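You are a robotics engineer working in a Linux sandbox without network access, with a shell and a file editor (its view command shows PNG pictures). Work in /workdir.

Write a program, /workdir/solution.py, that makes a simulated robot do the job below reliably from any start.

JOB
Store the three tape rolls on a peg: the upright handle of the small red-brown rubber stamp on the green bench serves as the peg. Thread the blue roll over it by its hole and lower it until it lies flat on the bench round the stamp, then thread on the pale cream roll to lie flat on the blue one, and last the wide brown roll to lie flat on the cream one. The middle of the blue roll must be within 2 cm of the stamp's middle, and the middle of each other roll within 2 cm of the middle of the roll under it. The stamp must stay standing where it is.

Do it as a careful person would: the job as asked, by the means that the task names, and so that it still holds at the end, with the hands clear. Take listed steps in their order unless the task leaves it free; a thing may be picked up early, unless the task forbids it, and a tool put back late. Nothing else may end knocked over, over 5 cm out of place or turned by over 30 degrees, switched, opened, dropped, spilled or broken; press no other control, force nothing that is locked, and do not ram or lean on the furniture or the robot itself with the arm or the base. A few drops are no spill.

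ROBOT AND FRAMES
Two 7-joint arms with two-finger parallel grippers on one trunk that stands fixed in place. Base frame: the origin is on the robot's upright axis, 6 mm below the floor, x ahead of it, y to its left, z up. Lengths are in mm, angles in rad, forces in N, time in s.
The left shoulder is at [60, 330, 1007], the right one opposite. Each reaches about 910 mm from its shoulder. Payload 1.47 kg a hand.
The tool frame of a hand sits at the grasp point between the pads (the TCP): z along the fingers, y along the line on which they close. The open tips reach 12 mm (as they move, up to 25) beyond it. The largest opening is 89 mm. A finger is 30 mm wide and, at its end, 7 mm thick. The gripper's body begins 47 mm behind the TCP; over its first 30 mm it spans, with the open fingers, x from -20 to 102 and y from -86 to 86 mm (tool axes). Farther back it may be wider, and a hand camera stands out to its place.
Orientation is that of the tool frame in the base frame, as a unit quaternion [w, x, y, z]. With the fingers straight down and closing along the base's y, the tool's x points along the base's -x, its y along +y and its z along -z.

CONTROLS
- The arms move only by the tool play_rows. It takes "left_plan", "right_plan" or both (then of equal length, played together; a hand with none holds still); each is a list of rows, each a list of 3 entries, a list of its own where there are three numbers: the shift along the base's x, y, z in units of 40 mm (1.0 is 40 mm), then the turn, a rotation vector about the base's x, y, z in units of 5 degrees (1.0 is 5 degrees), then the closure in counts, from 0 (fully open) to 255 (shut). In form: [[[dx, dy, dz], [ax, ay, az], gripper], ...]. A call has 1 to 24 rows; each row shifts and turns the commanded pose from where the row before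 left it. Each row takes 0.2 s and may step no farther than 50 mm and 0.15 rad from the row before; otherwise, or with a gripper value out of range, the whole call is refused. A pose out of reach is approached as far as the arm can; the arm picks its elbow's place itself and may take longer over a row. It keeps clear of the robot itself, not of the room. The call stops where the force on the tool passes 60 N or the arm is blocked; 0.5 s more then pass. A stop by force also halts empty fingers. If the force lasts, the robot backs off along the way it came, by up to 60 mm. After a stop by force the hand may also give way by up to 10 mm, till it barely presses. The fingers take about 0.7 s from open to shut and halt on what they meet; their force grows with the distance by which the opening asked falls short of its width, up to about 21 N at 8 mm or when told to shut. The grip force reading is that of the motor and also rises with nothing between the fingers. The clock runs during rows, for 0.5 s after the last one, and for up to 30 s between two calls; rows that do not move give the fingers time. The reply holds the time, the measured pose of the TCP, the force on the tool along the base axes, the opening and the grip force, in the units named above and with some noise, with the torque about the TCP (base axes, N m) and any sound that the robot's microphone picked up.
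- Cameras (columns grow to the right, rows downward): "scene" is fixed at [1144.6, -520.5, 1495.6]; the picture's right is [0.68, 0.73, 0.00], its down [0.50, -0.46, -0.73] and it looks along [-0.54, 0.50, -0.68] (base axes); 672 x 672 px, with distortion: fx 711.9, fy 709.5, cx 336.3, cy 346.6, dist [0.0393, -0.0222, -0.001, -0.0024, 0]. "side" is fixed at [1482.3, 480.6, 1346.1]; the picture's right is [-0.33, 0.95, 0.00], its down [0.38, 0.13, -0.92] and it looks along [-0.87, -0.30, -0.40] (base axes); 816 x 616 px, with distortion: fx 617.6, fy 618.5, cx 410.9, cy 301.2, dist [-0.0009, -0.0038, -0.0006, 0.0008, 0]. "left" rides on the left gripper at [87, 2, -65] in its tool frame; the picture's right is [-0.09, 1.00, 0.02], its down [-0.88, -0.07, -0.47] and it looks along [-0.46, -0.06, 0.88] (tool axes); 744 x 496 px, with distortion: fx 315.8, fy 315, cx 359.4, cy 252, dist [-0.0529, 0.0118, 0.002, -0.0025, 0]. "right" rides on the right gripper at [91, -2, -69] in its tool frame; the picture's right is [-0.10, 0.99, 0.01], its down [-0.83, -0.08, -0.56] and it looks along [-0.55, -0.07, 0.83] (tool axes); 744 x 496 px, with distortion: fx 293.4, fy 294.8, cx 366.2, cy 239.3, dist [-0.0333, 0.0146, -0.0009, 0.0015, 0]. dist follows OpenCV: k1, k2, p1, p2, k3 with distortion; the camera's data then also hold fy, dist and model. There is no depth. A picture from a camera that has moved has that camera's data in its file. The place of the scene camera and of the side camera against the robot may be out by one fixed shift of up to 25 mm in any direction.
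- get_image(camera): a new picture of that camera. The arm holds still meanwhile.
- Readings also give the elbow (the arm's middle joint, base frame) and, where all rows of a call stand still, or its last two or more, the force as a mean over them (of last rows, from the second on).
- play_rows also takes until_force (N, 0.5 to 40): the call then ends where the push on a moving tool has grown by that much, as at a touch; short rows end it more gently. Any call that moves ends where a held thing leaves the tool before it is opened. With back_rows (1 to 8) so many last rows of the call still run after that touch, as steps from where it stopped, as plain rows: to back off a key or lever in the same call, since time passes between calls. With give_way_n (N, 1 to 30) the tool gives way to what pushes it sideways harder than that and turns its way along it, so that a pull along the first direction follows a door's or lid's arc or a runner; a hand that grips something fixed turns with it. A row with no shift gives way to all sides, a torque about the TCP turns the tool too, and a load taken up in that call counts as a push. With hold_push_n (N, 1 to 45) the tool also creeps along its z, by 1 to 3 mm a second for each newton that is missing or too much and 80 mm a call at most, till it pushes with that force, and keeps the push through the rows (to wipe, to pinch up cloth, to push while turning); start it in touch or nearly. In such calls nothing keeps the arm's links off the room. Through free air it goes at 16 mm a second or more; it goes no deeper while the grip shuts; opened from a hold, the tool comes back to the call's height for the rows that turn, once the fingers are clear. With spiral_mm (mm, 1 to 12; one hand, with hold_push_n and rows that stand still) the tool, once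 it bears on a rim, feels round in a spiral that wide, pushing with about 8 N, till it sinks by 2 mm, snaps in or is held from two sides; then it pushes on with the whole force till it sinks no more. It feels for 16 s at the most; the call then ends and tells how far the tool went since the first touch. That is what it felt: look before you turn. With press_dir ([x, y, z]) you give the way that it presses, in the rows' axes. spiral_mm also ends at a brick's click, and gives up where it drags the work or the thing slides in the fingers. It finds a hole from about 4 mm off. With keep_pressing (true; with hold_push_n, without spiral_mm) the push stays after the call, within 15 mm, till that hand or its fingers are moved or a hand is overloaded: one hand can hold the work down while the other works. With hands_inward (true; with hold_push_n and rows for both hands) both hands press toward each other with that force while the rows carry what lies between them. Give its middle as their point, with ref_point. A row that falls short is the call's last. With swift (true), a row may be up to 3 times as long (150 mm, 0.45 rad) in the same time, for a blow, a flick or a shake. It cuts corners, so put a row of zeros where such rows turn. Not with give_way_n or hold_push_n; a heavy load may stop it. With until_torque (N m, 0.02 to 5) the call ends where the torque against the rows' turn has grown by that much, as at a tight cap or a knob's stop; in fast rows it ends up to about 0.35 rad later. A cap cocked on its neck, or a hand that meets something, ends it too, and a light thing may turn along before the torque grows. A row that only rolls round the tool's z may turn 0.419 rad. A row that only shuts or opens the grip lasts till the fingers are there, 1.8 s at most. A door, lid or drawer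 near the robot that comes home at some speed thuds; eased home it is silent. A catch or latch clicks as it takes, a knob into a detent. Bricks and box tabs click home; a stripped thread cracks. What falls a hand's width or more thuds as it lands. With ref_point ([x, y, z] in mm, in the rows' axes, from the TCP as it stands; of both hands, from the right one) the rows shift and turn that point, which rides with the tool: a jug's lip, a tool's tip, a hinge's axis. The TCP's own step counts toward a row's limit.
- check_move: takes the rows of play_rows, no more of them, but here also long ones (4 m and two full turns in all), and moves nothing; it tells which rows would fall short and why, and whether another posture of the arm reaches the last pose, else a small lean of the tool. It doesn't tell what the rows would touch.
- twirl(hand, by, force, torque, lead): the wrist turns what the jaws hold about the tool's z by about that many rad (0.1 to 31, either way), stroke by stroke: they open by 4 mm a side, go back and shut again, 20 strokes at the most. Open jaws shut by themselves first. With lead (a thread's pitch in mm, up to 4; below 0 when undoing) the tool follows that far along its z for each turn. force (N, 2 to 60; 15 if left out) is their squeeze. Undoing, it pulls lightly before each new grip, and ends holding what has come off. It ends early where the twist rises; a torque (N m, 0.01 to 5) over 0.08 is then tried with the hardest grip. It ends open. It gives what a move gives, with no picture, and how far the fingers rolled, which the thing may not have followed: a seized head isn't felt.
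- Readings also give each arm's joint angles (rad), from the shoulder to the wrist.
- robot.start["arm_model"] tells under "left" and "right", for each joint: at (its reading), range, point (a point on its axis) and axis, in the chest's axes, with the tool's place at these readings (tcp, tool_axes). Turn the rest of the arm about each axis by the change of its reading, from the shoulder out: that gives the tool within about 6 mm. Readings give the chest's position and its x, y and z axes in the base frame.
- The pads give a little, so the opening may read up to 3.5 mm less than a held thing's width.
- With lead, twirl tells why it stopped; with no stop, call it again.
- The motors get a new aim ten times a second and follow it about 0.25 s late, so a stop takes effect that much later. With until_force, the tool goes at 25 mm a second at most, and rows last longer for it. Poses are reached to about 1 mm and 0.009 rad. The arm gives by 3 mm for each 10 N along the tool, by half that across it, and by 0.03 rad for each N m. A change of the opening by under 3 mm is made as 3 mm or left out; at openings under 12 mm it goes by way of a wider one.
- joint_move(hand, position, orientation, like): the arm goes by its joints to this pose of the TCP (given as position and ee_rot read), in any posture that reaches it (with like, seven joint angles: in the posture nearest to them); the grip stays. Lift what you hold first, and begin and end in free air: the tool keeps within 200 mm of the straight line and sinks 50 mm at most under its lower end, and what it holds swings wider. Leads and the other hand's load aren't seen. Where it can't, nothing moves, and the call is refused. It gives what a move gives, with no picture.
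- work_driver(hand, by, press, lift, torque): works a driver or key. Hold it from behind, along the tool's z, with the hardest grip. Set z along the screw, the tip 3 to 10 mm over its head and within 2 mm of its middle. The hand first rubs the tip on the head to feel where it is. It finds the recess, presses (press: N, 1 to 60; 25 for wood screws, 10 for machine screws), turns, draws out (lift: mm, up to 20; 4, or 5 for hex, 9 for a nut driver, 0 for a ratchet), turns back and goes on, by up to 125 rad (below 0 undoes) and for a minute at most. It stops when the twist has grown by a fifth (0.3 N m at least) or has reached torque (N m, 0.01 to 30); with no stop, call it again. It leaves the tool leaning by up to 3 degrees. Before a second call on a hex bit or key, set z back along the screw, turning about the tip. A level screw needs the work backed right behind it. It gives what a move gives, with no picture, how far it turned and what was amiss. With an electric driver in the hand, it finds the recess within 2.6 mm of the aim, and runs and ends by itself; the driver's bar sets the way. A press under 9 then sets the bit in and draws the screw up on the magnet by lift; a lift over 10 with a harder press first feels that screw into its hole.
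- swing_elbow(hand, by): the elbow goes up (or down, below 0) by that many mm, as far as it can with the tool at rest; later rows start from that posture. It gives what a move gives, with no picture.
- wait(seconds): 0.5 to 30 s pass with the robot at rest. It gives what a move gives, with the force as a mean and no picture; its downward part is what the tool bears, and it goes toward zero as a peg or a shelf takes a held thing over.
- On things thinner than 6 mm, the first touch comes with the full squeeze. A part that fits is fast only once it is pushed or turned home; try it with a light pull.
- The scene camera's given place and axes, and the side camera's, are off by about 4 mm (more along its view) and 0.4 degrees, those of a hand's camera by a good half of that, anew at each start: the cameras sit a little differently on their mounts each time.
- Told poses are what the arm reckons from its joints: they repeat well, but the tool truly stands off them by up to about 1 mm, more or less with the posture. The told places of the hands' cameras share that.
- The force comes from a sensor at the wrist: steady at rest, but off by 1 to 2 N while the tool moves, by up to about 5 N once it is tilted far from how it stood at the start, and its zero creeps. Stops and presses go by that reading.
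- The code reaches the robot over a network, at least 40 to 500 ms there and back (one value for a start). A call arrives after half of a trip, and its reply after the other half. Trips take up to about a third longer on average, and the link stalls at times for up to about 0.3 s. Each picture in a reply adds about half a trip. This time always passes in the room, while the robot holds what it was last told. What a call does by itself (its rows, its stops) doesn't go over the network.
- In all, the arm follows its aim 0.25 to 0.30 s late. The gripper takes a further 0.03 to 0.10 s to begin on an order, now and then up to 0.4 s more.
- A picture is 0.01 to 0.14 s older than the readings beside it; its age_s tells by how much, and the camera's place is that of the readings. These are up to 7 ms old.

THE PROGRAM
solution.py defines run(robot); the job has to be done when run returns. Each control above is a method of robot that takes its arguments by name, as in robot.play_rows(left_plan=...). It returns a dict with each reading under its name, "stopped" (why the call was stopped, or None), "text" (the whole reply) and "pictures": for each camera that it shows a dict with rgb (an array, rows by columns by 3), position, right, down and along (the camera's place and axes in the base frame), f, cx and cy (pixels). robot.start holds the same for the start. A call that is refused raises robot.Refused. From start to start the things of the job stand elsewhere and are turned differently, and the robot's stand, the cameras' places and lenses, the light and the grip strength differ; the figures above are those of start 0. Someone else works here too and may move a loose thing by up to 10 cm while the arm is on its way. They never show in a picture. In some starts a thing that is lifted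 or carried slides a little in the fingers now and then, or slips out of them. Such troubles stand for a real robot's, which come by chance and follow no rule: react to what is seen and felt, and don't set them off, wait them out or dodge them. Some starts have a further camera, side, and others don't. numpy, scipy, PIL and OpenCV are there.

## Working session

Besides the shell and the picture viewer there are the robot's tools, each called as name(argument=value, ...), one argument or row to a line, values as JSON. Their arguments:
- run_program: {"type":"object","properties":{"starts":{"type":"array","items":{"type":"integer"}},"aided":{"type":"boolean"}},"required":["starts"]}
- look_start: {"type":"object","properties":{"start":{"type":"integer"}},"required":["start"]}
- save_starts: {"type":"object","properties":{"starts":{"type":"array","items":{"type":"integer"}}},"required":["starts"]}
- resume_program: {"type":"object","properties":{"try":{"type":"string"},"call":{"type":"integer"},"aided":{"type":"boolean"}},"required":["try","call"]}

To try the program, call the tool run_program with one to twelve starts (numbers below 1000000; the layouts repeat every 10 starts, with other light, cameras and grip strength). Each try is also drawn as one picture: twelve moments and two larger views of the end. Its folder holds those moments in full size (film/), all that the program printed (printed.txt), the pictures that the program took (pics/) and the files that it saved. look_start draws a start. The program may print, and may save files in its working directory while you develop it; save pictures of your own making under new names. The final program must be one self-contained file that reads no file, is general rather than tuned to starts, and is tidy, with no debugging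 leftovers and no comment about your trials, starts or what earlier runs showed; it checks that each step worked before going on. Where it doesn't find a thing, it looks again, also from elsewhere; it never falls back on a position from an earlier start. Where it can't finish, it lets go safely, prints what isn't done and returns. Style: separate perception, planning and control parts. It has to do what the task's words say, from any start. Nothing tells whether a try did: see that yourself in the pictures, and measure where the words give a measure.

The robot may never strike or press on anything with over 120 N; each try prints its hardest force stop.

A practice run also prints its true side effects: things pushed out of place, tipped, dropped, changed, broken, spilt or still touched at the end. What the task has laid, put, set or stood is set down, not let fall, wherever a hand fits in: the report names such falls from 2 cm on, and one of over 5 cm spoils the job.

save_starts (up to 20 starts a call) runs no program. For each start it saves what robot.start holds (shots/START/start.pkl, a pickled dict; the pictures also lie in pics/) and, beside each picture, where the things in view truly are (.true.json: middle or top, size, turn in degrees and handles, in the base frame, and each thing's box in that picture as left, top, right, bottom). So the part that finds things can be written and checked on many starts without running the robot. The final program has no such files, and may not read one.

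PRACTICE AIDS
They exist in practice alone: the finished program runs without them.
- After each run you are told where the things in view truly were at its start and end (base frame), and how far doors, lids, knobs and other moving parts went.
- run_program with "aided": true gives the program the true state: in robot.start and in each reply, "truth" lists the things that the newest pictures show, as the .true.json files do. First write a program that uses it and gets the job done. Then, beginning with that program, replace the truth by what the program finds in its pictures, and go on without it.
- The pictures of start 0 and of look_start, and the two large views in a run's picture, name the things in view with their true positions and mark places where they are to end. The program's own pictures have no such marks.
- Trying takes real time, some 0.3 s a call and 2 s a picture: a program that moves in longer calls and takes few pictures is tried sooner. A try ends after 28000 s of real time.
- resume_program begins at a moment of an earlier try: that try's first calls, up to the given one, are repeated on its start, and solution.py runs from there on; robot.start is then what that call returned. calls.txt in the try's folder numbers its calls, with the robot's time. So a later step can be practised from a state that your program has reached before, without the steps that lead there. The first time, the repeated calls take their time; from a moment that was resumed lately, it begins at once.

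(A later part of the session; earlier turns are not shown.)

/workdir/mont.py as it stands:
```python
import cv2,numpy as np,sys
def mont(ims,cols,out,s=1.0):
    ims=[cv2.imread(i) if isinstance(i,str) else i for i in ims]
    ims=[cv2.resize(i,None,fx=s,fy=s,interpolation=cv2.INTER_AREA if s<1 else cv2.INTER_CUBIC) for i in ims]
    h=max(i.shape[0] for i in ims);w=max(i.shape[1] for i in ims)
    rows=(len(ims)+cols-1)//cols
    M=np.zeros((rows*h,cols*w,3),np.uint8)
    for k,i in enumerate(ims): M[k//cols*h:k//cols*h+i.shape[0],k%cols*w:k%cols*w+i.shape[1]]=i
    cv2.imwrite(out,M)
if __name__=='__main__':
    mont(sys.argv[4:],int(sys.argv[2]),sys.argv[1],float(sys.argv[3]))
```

View /workdir/v/a.png

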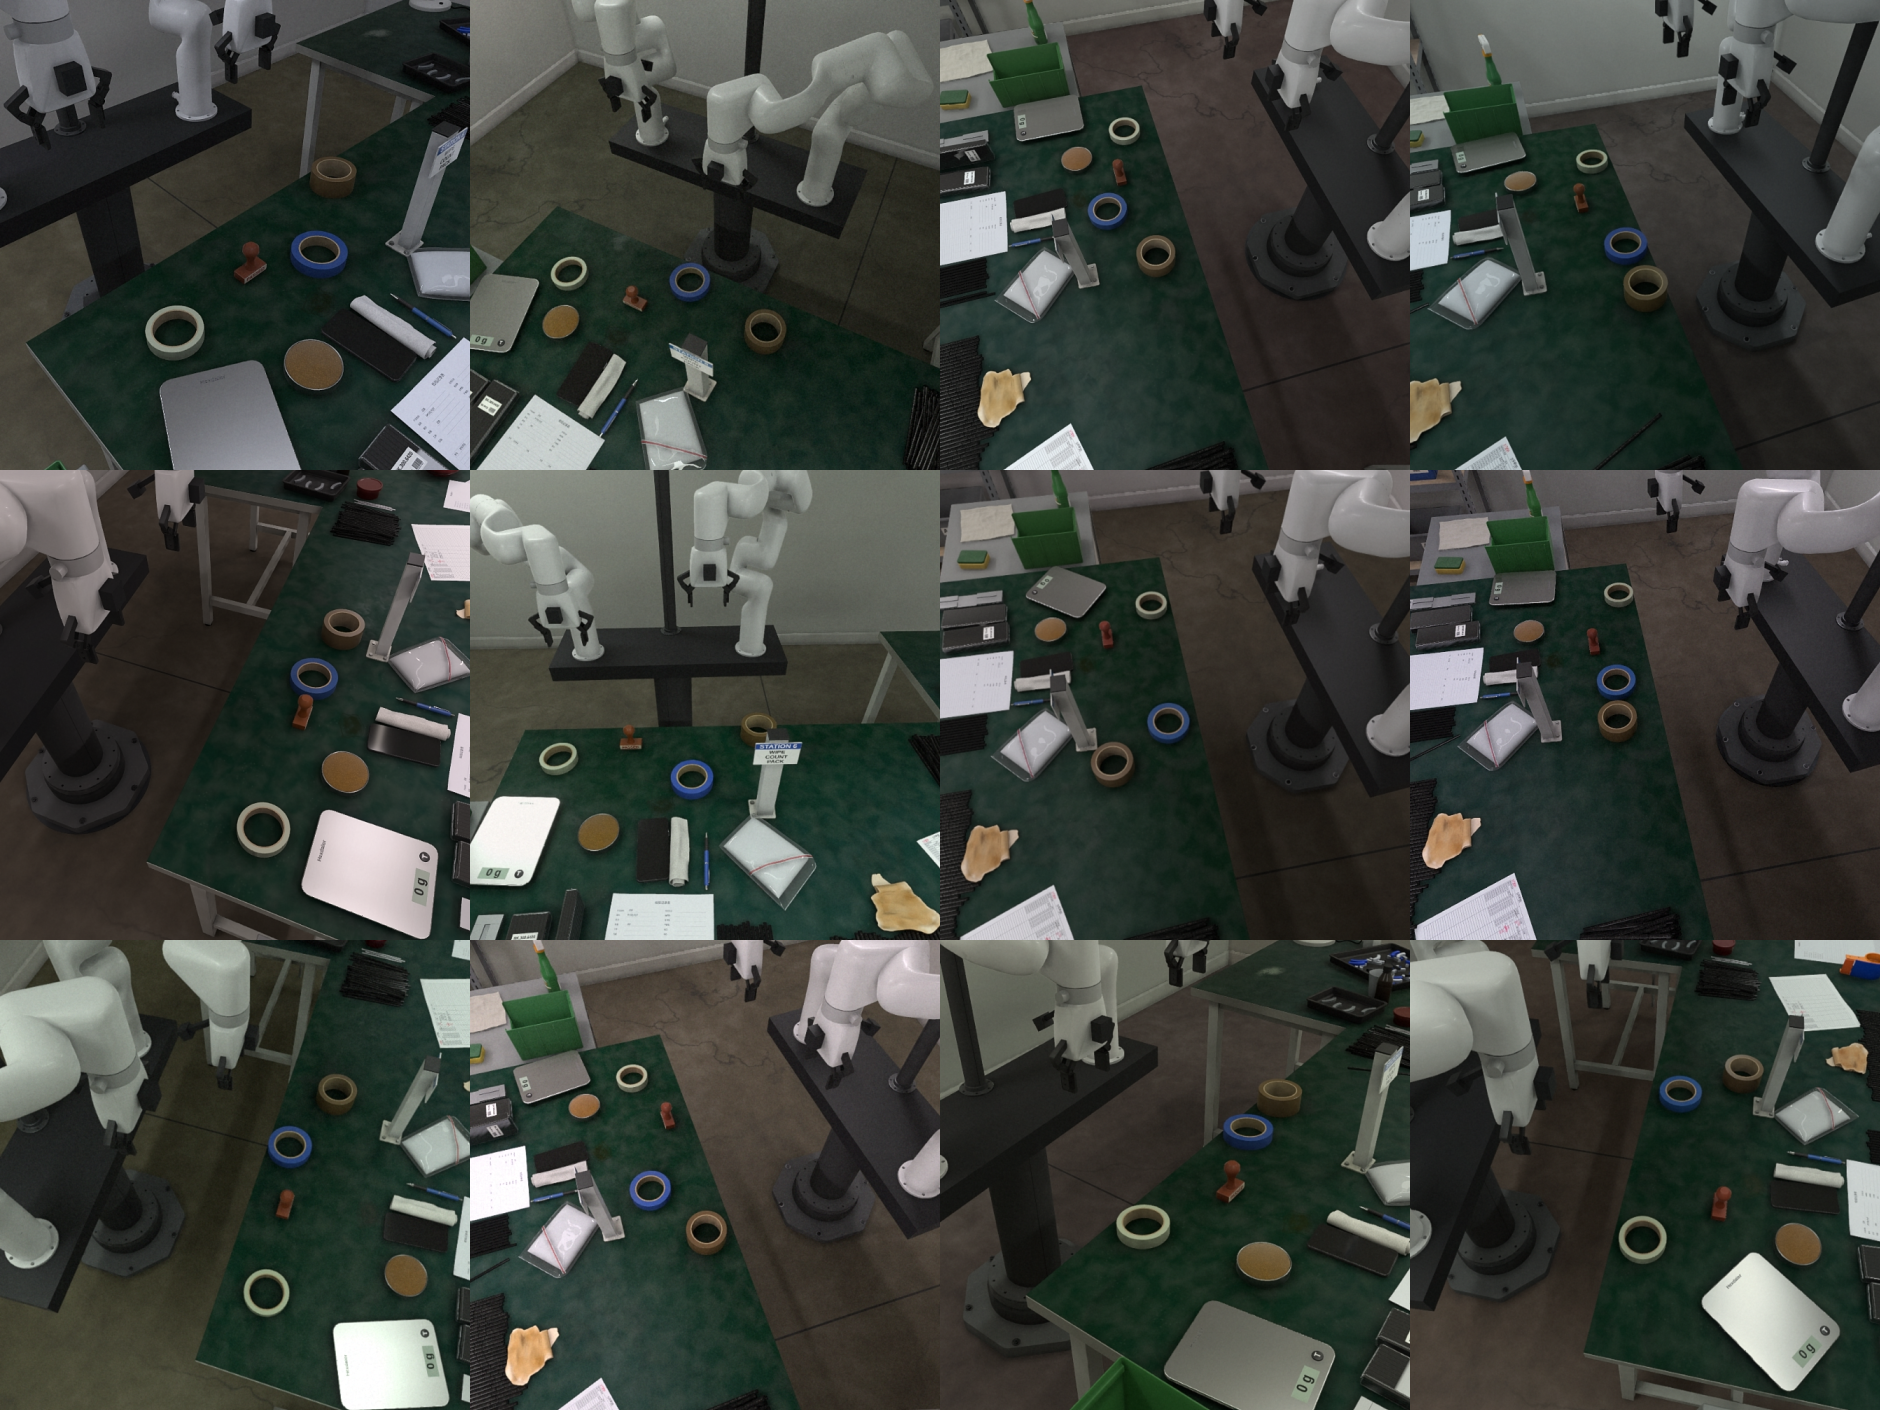

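View /workdir/v/b.png

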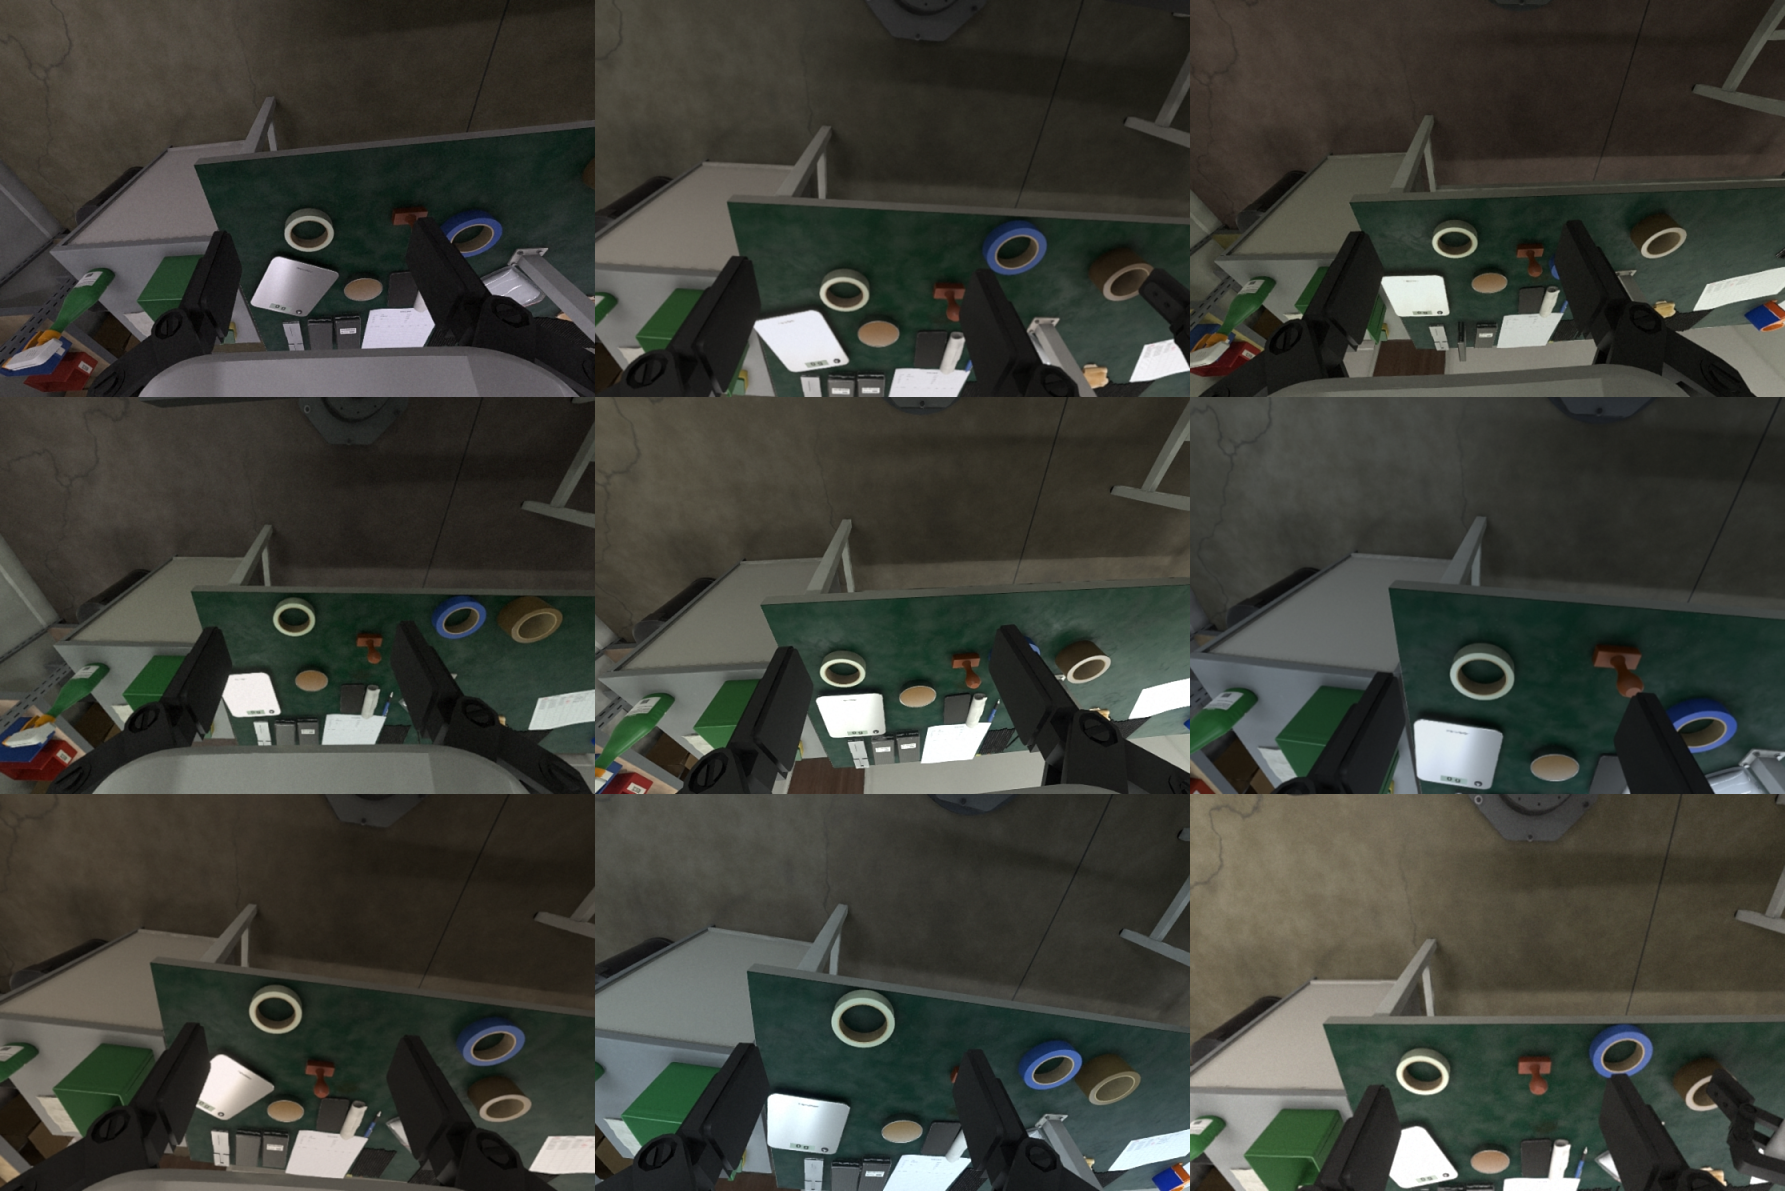

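View /workdir/v/c.png

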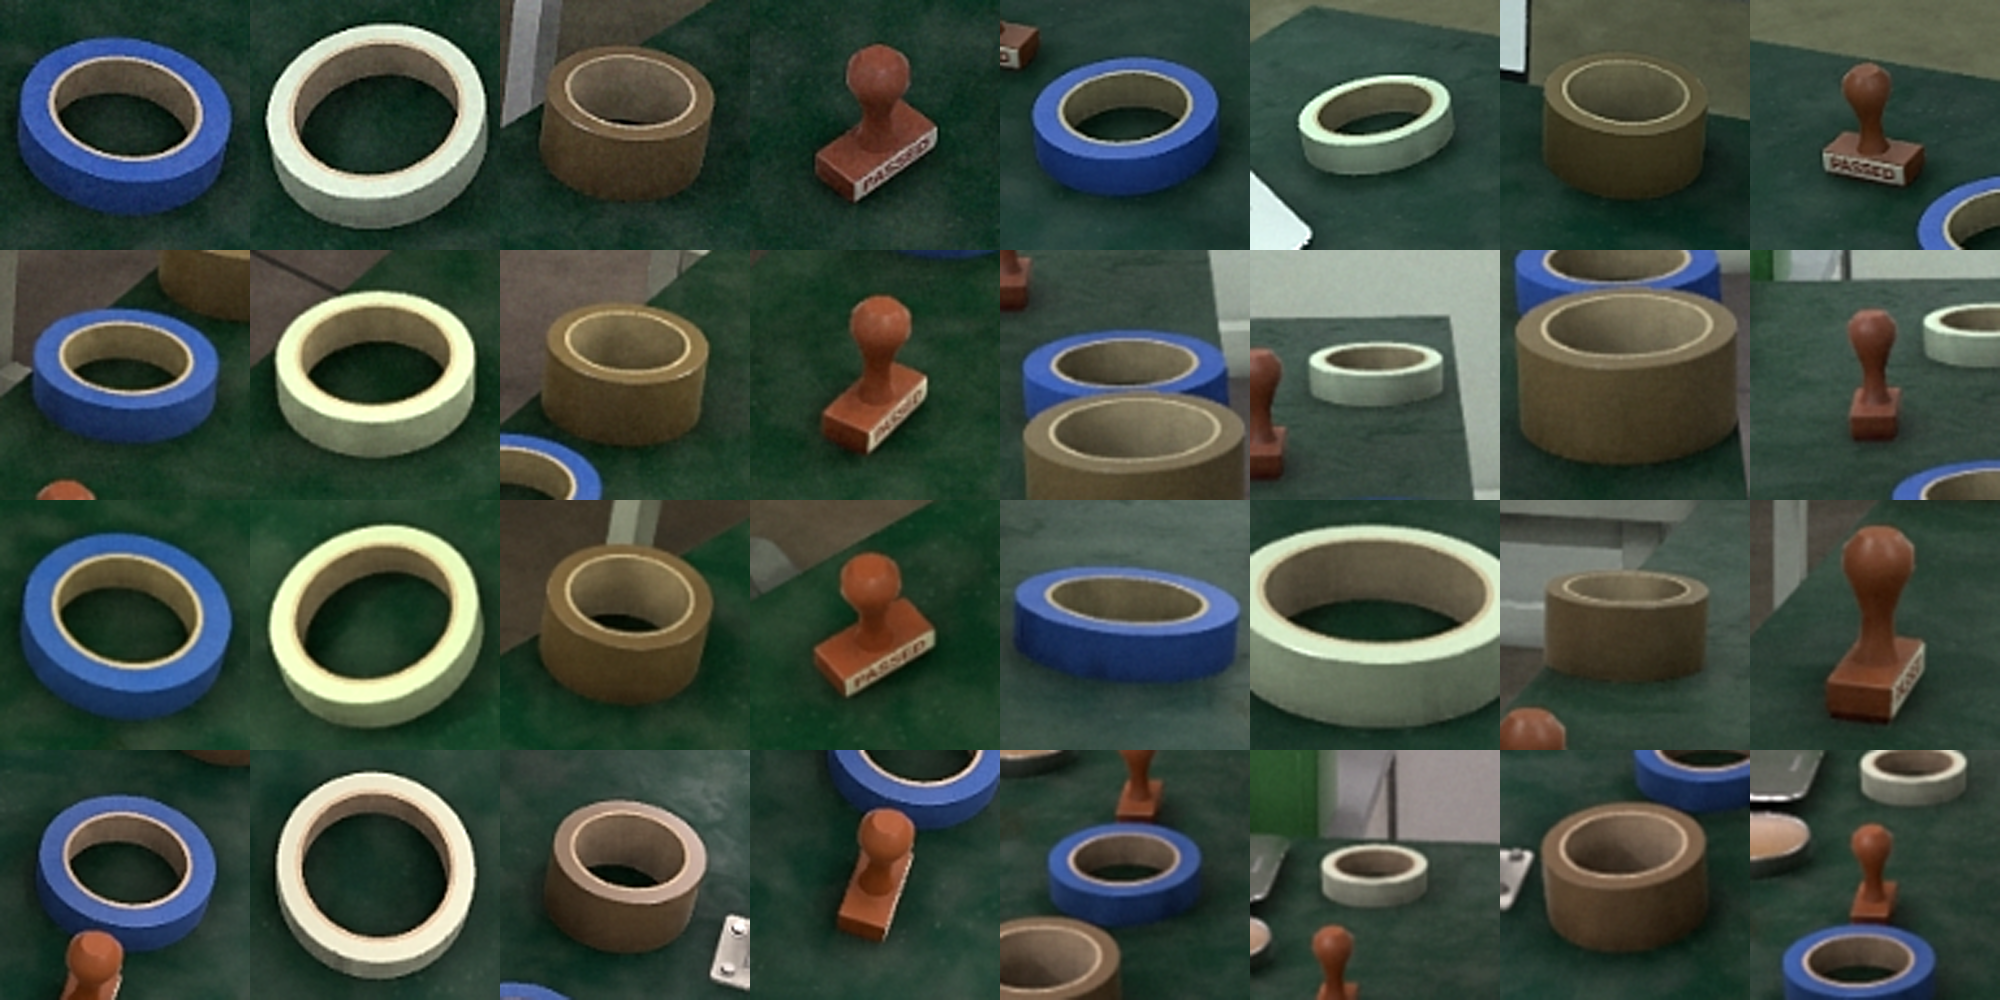

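```bash
cd /workdir; cat > solution.py <<'E'
import numpy as np, pickle
from scipy.spatial.transform import Rotation as Rot
def frame(head,lean):
    u=np.array([np.cos(head),np.sin(head),0]);up=np.array([0,0,1.])
    z=u*np.sin(lean)-up*np.cos(lean); x=u*np.cos(lean)+up*np.sin(lean)
    return np.column_stack([x,np.cross(z,x),z])
class Arm:
    def __init__(s,robot,h): s.r=robot;s.h=h;s.last=robot.start;s.g=0
    @property
    def p(s): return np.array(s.last[s.h+'_position'])
    @property
    def R(s): return Rot.from_quat(s.last[s.h+'_ee_rot'],scalar_first=True).as_matrix()
    def play(s,rows,**k):
        s.last=s.r.play_rows(**{s.h+'_plan':rows},**k)
        l=s.last;h=s.h
        print(l['time'],l[h+'_position'],l[h+'_force'],l[h+'_torque'],l[h+'_width'],l[h+'_grasp_force'],l['stopped'],list(l['pictures']))
    def move(s,p,R=None,step=40,**k):
        d=np.array(p)-s.p; w=np.zeros(3) if R is None else Rot.from_matrix(R@s.R.T).as_rotvec()
        n=int(max(1,np.ceil(np.linalg.norm(d)/step),np.ceil(np.linalg.norm(w)/.14)))
        rows=[[list(d/n/40),list(np.degrees(w)/n/5),s.g]]*n
        for i in range(0,n,24): s.play(rows[i:i+24],**k)
    def grip(s,g,n=1):
        s.g=g;s.play([[[0,0,0],[0,0,0],g]]*n)
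def run(robot):
    T={t['name']:t for t in robot.start['truth']} if isinstance(robot.start['truth'],list) else {t['name']:t for t in robot.start['truth']['things']}
    a=Arm(robot,'left')
    b=np.array(T['masking tape']['centre']);s=np.array(T['rubber stamp']['centre']);z0=T['masking tape']['foot_top_z'][0]
    R=frame(np.radians(-75),np.radians(45))
    r=robot.check_move(left_plan=[[[5,0,0],[0,0,0],0],[[10,0,0],[0,0,0],0]]);print({k:v for k,v in r.items() if k not in('pictures','truth')})
    r=robot.check_move(left_plan=[[[2,0,0],[0,0,0],0],[[1,0,0],[0,0,10],0]]);print({k:v for k,v in r.items() if k not in('pictures','truth')})
    y=R[:,1]; print(R)
    sg=1 if y[0]<0 else -1
    g=b+sg*45.5*y; g[2]=z0
    a.move(g+[0,0,200],R);print(a.last['text'])
    r=robot.get_image(camera='left');print(r.keys())
    for c in (60,120,150,180,200,255,120): a.grip(c)
    robot.get_image(camera='side');robot.get_image(camera='scene')
    corner=R@np.array([-15,0,24.])
    a.move(g+[0,0,70]-corner,R);robot.get_image(camera='left')
    a.move(g+[0,0,35]-corner,R);robot.get_image(camera='left')
    a.move(g+[0,0,-8]-corner,R,step=4,until_force=3);print(a.last['text'])
    a.move(g+[0,0,5]-corner,R);robot.get_image(camera='left')
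    a.grip(255,2);r=robot.get_image(camera='left');print(r['truth'])
    a.move(g+[0,0,100]-corner,R,step=20);r=robot.get_image(camera='left');print(r['truth'])
    g=s+sg*45.5*y;g[2]=z0
    a.move(g+[0,0,100]-corner,R,step=20);r=robot.get_image(camera='left');print(r['truth'])
    a.move(g+[0,0,60]-corner,R,step=5,until_force=3);r=robot.get_image(camera='left');print(r['truth'])
    a.move(g+[0,0,35]-corner,R,step=5,until_force=3);r=robot.get_image(camera='left');print(r['truth'])
    a.move(g+[0,0,0]-corner,R,step=3,until_force=3);r=robot.get_image(camera='left');print(r['truth'])
    robot.get_image(camera='side');robot.get_image(camera='scene')
    a.grip(175,2);r=robot.get_image(camera='left');print(r['truth'])
    a.move(g+[0,0,100]-corner,R,step=20);r=robot.get_image(camera='left');print(r['truth'])
E
```

```text
(no output)
```

run_program(
  starts=[0],
  aided=true,
)

```text
start 0: the program ran to its end; ended at 36 s after 38 calls; force stops 0; side effects: none; picture: runs/002_start0/film.png
truly, at the start (base frame, mm): masking tape middle [735.0, 94.0, 778.0], turned -80.0 degrees; bench back top [649.0, 161.0, 766.0], turned 90.0 degrees; clear tape roll middle [693.0, -238.0, 778.0], turned 129.0 degrees; brown tape roll middle [595.0, 308.0, 790.0], turned 74.0 degrees; rubber stamp middle [673.0, -38.0, 805.0], turned 90.0 degrees
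truly, at the end (base frame, mm): masking tape middle [673.0, -39.0, 778.0], turned -79.0 degrees; bench back top [649.0, 161.0, 766.0], turned 90.0 degrees; clear tape roll middle [693.0, -238.0, 778.0], turned 129.0 degrees; brown tape roll middle [595.0, 308.0, 790.0], turned 74.0 degrees; rubber stamp middle [673.0, -38.0, 805.0], turned 90.0 degrees; oil pad middle [900.0, -115.0, 776.0], turned 80.0 degrees; mobile phone middle [930.0, -7.0, 770.0], turned 94.0 degrees; white polishing cloth middle [940.0, 52.0, 775.0], its own corners [[1017.0, 62.0, 774.0], [870.0, 60.0, 776.0], [864.0, 70.0, 778.0], [1010.0, 70.0, 772.0]], 31% lying open; kitchen scale middle [890.0, -295.0, 775.0], turned 63.0 degrees; pen middle [960.0, 116.0, 770.0], turned 178.0 degrees
truly, parts that move: kitchen scale tare button slides from 0 (shut) to 2 (open) mm: -0 at the start, -0 to -0 on the way, -0 at the end
64.0, 70.0, 778.0], [861.0, 34.0, 773.0], [1012.0, 35.0, 778.0], [1010.0, 70.0, 772.0]], 'top_z': 788.0, 'own_corners': [[1017.0, 62.0, 774.0], [870.0, 60.0, 776.0], [864.0, 70.0, 778.0], [1010.0, 70.0, 772.0]], 'lies_open': 0.31}, {'name': 'kitchen scale', 'centre': [890.0, -295.0, 775.0], 'size': [170.0, 220.0, 18.0], 'yaw': 63.0, 'tilt': 0, 'foot_top_z': [766.0, 784.0]}, {'name': 'pen', 'centre': [960.0, 116.0, 770.0], 'size': [136.0, 12.0, 9.0], 'yaw': 178.0, 'tilt': 0, 'foot_top_z': [766.0, 775.0]}, {'name': 'kitchen scale tare button', 'centre': [992.0, -285.0, 785.0], 'handles': [[992.0, -285.0, 786.0]], 'moves': 'slides', 'axis': [0.0, 0.0, -1.0], 'now': -0.0, 'shut_open': [0.0, 2.0]}, {'name': 'zip bag', 'centre': [956.0, 251.0, 782.0], 'corners': [[853.0, 227.0, 779.0], [929.0, 148.0, 780.0], [1063.0, 278.0, 777.0], [984.0, 353.0, 777.0]], 'top_z': 804.0}]
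35.6 [627.3, -42.9, 893.8] [0.1, 0.2, -0.4] [-0.08, -0.02, -0.03] 28.3 0.1 None []
[{'name': 'masking tape', 'centre': [673.0, -39.0, 778.0], 'size': [112.0, 112.0, 25.0], 'yaw': -79.0, 'tilt': 0, 'foot_top_z': [766.0, 791.0]}, {'name': 'bench back', 'top': [649.0, 161.0, 766.0], 'size': [1110.0, 240.0], 'yaw': 90.0}, {'name': 'clear tape roll', 'centre': [693.0, -238.0, 778.0], 'size': [100.0, 98.0, 24.0], 'yaw': 129.0, 'tilt': 0, 'foot_top_z': [766.0, 790.0]}, {'name': 'brown tape roll', 'centre': [595.0, 308.0, 790.0], 'size': [104.0, 101.0, 48.0], 'yaw': 74.0, 'tilt': 0, 'foot_top_z': [766.0, 814.0]}, {'name': 'rubber stamp', 'centre': [673.0, -38.0, 805.0], 'size': [62.0, 32.0, 78.0], 'yaw': 90.0, 'tilt': 0, 'foot_top_z': [766.0, 844.0]}, {'name': 'oil pad', 'centre': [900.0, -115.0, 776.0], 'size': [96.0, 96.0, 21.0], 'yaw': 80.0, 'tilt': 0, 'foot_top_z': [766.0, 787.0]}, {'name': 'mobile phone', 'centre': [930.0, -7.0, 770.0], 'size': [73.0, 152.0, 9.0], 'yaw': 94.0, 'tilt': 0, 'foot_top_z': [766.0, 775.0]}, {'name': 'white polishing cloth', 'centre': [940.0, 52.0, 775.0], 'corners': [[864.0, 70.0, 778.0], [861.0, 34.0, 773.0], [1012.0, 35.0, 778.0], [1010.0, 70.0, 772.0]], 'top_z': 788.0, 'own_corners': [[1017.0, 62.0, 774.0], [870.0, 60.0, 776.0], [864.0, 70.0, 778.0], [1010.0, 70.0, 772.0]], 'lies_open': 0.31}, {'name': 'kitchen scale', 'centre': [890.0, -295.0, 775.0], 'size': [170.0, 220.0, 18.0], 'yaw': 63.0, 'tilt': 0, 'foot_top_z': [766.0, 784.0]}, {'name': 'pen', 'centre': [960.0, 116.0, 770.0], 'size': [136.0, 12.0, 9.0], 'yaw': 178.0, 'tilt': 0, 'foot_top_z': [766.0, 775.0]}]
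```

```bash
cd /workdir/runs/002_start0; ls . pics film; cut -c1-420 printed.txt | sed -e "s/{'name': 'bench back.*//"; python3 ../../mont.py ../../v/a.png 3 0.85 pics/*left.png
```

```text
.:
calls.txt
film
film.png
pics
printed.txt
solution.py

film:
00_0s.png
01_5s.png
02_5s.png
03_11s.png
04_12s.png
05_18s.png
06_18s.png
07_24s.png
08_32s.png
09_32s.png
10_32s.png
11_36s.png

pics:
000_left.json
000_left.png
000_right.json
000_right.png
000_scene.json
000_scene.png
000_side.json
000_side.png
004_left.json
004_left.png
014_side.json
014_side.png
015_scene.json
015_scene.png
017_left.json
017_left.png
019_left.json
019_left.png
023_left.json
023_left.png
025_left.json
025_left.png
027_left.json
027_left.png
030_left.json
030_left.png
032_left.json
032_left.png
034_left.json
034_left.png
037_left.json
037_left.png
038_side.json
038_side.png
039_scene.json
039_scene.png
041_left.json
041_left.png
043_left.json
043_left.png
{'stopped': None, 'text': 'left hand would fall short: row 2 (row 2: the arm is stretched; short by 310.0 mm and 0.0 rad; no clear posture reaches the last pose from here)', 'left hand would fall short': 'row 2 (row 2: the arm is stretched; short by 310.0 mm and 0.0 rad; no clear posture reaches the last pose from here)'}
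{'stopped': None, 'text': 'every row is in reach', 'every row is in reach': ''}
[[ 0.1830127  -0.96592583  0.1830127 ]
 [-0.6830127  -0.25881905 -0.6830127 ]
 [ 0.70710678  0.         -0.70710678]]
3.8 [690.7, 82.1, 965.9] [0.1, 0.2, -0.1] [-0.05, -0.02, -0.04] 88.8 0.1 None []
time: 3.8
left_position: [690.7, 82.1, 965.9]
left_ee_rot: [0.236, 0.732, -0.563, 0.303]
left_force: [0.1, 0.2, -0.1]
left_torque: [-0.05, -0.02, -0.04]
left_width: 88.8
left_grasp_force: 0.1
left_joint angles: [0.815, 0.674, -0.881, 1.532, 1.384, 1.246, -1.777]
left_elbow: [232.8, 206.0, 1215.0]
right_position: [443.0, -225.6, 1062.7]
right_ee_rot: [0.001, 0.001, 1.0, 0.0]
right_force: [-0.2, 0.2, 0.1]
right_torque: [-0.04, -0.03, 0.0]
right_width: 88.8
right_grasp_force: 0.0
right_joint angles: [1.571, -0.63, -0.974, 2.025, -0.51, 1.513, -2.41]
right_elbow: [103.0, -479.0, 1261.0]
left joints allow a turn about the tool's z of: [1.222, -4.712]
chest position: [-0.1, -0.0, 1007.1]
chest axes: [[1.0, 0.0, 0.0], [0.0, 1.0, 0.0], [0.0, 0.0, 1.0]]
dict_keys(['stopped', 'text', 'taken', 'truth', 'pictures'])
5.0 [691.5, 82.7, 966.2] [0.3, 0.1, -0.2] [-0.05, 0.0, -0.05] 68.1 0.0 None []
6.3 [691.5, 82.7, 966.2] [0.4, 0.0, -0.2] [-0.04, 0.02, -0.05] 46.7 0.1 None []
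7.3 [691.5, 82.7, 966.2] [0.1, 0.2, -0.3] [-0.06, -0.02, -0.03] 36.8 0.0 None []
8.5 [691.5, 82.7, 966.2] [0.3, 0.2, -0.1] [-0.04, 0.0, -0.05] 26.0 0.0 None []
9.5 [691.5, 82.7, 966.2] [0.3, 0.1, -0.1] [-0.04, 0.01, -0.05] 18.9 0.1 None []
10.6 [691.5, 82.7, 966.2] [0.2, 0.2, -0.1] [-0.05, 0.0, -0.04] 0.0 16.7 None []
11.8 [691.5, 82.7, 966.2] [0.1, 0.1, -0.3] [-0.06, -0.02, -0.03] 46.7 0.1 None []
13.5 [689.3, 88.2, 864.0] [0.2, 0.2, -0.1] [-0.05, 0.0, -0.05] 46.7 0.0 None []
14.7 [689.3, 88.4, 827.9] [-0.1, 0.3, -0.4] [-0.09, -0.05, -0.01] 46.7 0.2 None []
17.7 [690.5, 88.3, 793.5] [-0.1, 0.3, 0.1] [-0.06, 0.0, -0.04] 46.7 0.4 stopped in row 11 (left hand): the force on the tool changed by as much as was asked; the commanded pose now lies on the row's line, as far along as the tool got []
time: 17.7
left_position: [690.5, 88.3, 793.5]
left_ee_rot: [0.233, 0.733, -0.562, 0.304]
left_force: [-0.1, 0.3, 0.1]
left_torque: [-0.06, 0.0, -0.04]
left_width: 46.7
left_grasp_force: 0.4
left_joint angles: [0.731, 0.925, -0.737, 1.583, 1.63, 1.134, -2.059]
left_elbow: [275.0, 183.9, 1152.1]
right_position: [443.0, -225.5, 1062.7]
right_ee_rot: [0.001, 0.001, 1.0, 0.0]
right_force: [0.1, 0.0, 0.2]
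right_torque: [0.01, 0.01, 0.0]
right_width: 88.8
right_grasp_force: 0.0
right_joint angles: [1.571, -0.63, -0.974, 2.025, -0.51, 1.513, -2.41]
right_elbow: [103.0, -479.0, 1261.0]
left joints allow a turn about the tool's z of: [1.047, -5.061]
chest position: [-0.1, -0.0, 1007.1]
chest axes: [[1.0, 0.0, 0.0], [0.0, 1.0, 0.0], [0.0, 0.0, 1.0]]
stopped in row 11 (left hand): the force on the tool changed by as much as was asked; the commanded pose now lies on the row's line, as far along as the tool got
18.6 [688.3, 88.6, 798.7] [0.0, 0.4, -0.2] [-0.07, -0.01, -0.02] 46.7 0.0 None []
20.1 [688.5, 89.1, 798.8] [0.9, 1.5, 0.3] [-0.05, 0.01, -0.03] 22.3 20.9 None []
[{'name': 'masking tape', 'centre': [733.0, 94.0, 779.0], 'size': [112.0, 112.0, 25.0], 'yaw': -79.0, 'tilt': 0, 'foot_top_z': [766.0, 792.0]}, 
21.9 [689.3, 87.5, 892.7] [-0.3, -0.1, -1.6] [-0.08, -0.01, 0.01] 22.3 20.8 None []
[{'name': 'masking tape', 'centre': [735.0, 94.0, 873.0], 'size': [112.0, 112.0, 25.0], 'yaw': -79.0, 'tilt': 0, 'foot_top_z': [860.0, 886.0]}, 
24.3 [628.5, -43.0, 894.7] [0.3, 0.2, -1.0] [-0.05, 0.05, -0.04] 22.3 20.6 None []
[{'name': 'masking tape', 'centre': [674.0, -38.0, 875.0], 'size': [112.0, 112.0, 25.0], 'yaw': -79.0, 'tilt': 0, 'foot_top_z': [862.0, 888.0]}, 
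26.9 [626.7, -44.2, 852.7] [0.0, 0.3, -1.2] [-0.08, 0.02, -0.01] 22.1 21.0 None []
[{'name': 'masking tape', 'centre': [672.0, -39.0, 833.0], 'size': [112.0, 112.0, 25.0], 'yaw': -79.0, 'tilt': 0, 'foot_top_z': [820.0, 846.0]}, 
28.7 [627.4, -43.5, 829.0] [0.0, 0.3, -1.1] [-0.08, 0.02, -0.02] 22.1 20.9 None []
[{'name': 'masking tape', 'centre': [673.0, -38.0, 809.0], 'size': [112.0, 112.0, 25.0], 'yaw': -79.0, 'tilt': 1, 'foot_top_z': [796.0, 822.0]}, 
31.9 [627.2, -44.1, 798.6] [-0.1, 0.1, 0.0] [-0.05, 0.04, 0.0] 22.1 21.3 stopped in row 12 (left hand): the force on the tool changed by as much as was asked; the commanded pose now lies on the row's line, as far along as the tool got []
[{'name': 'masking tape', 'centre': [673.0, -39.0, 779.0], 'size': [112.0, 112.0, 25.0], 'yaw': -79.0, 'tilt': 1, 'foot_top_z': [766.0, 793.0]}, 
33.7 [627.2, -44.1, 798.5] [-0.1, 0.3, 0.1] [-0.05, -0.02, 0.0] 28.3 0.3 None []
[{'name': 'masking tape', 'centre': [673.0, -39.0, 778.0], 'size': [112.0, 112.0, 25.0], 'yaw': -79.0, 'tilt': 0, 'foot_top_z': [766.0, 791.0]}, 
35.6 [627.3, -42.9, 893.8] [0.1, 0.2, -0.4] [-0.08, -0.02, -0.03] 28.3 0.1 None []
[{'name': 'masking tape', 'centre': [673.0, -39.0, 778.0], 'size': [112.0, 112.0, 25.0], 'yaw': -79.0, 'tilt': 0, 'foot_top_z': [766.0, 791.0]}, 
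```

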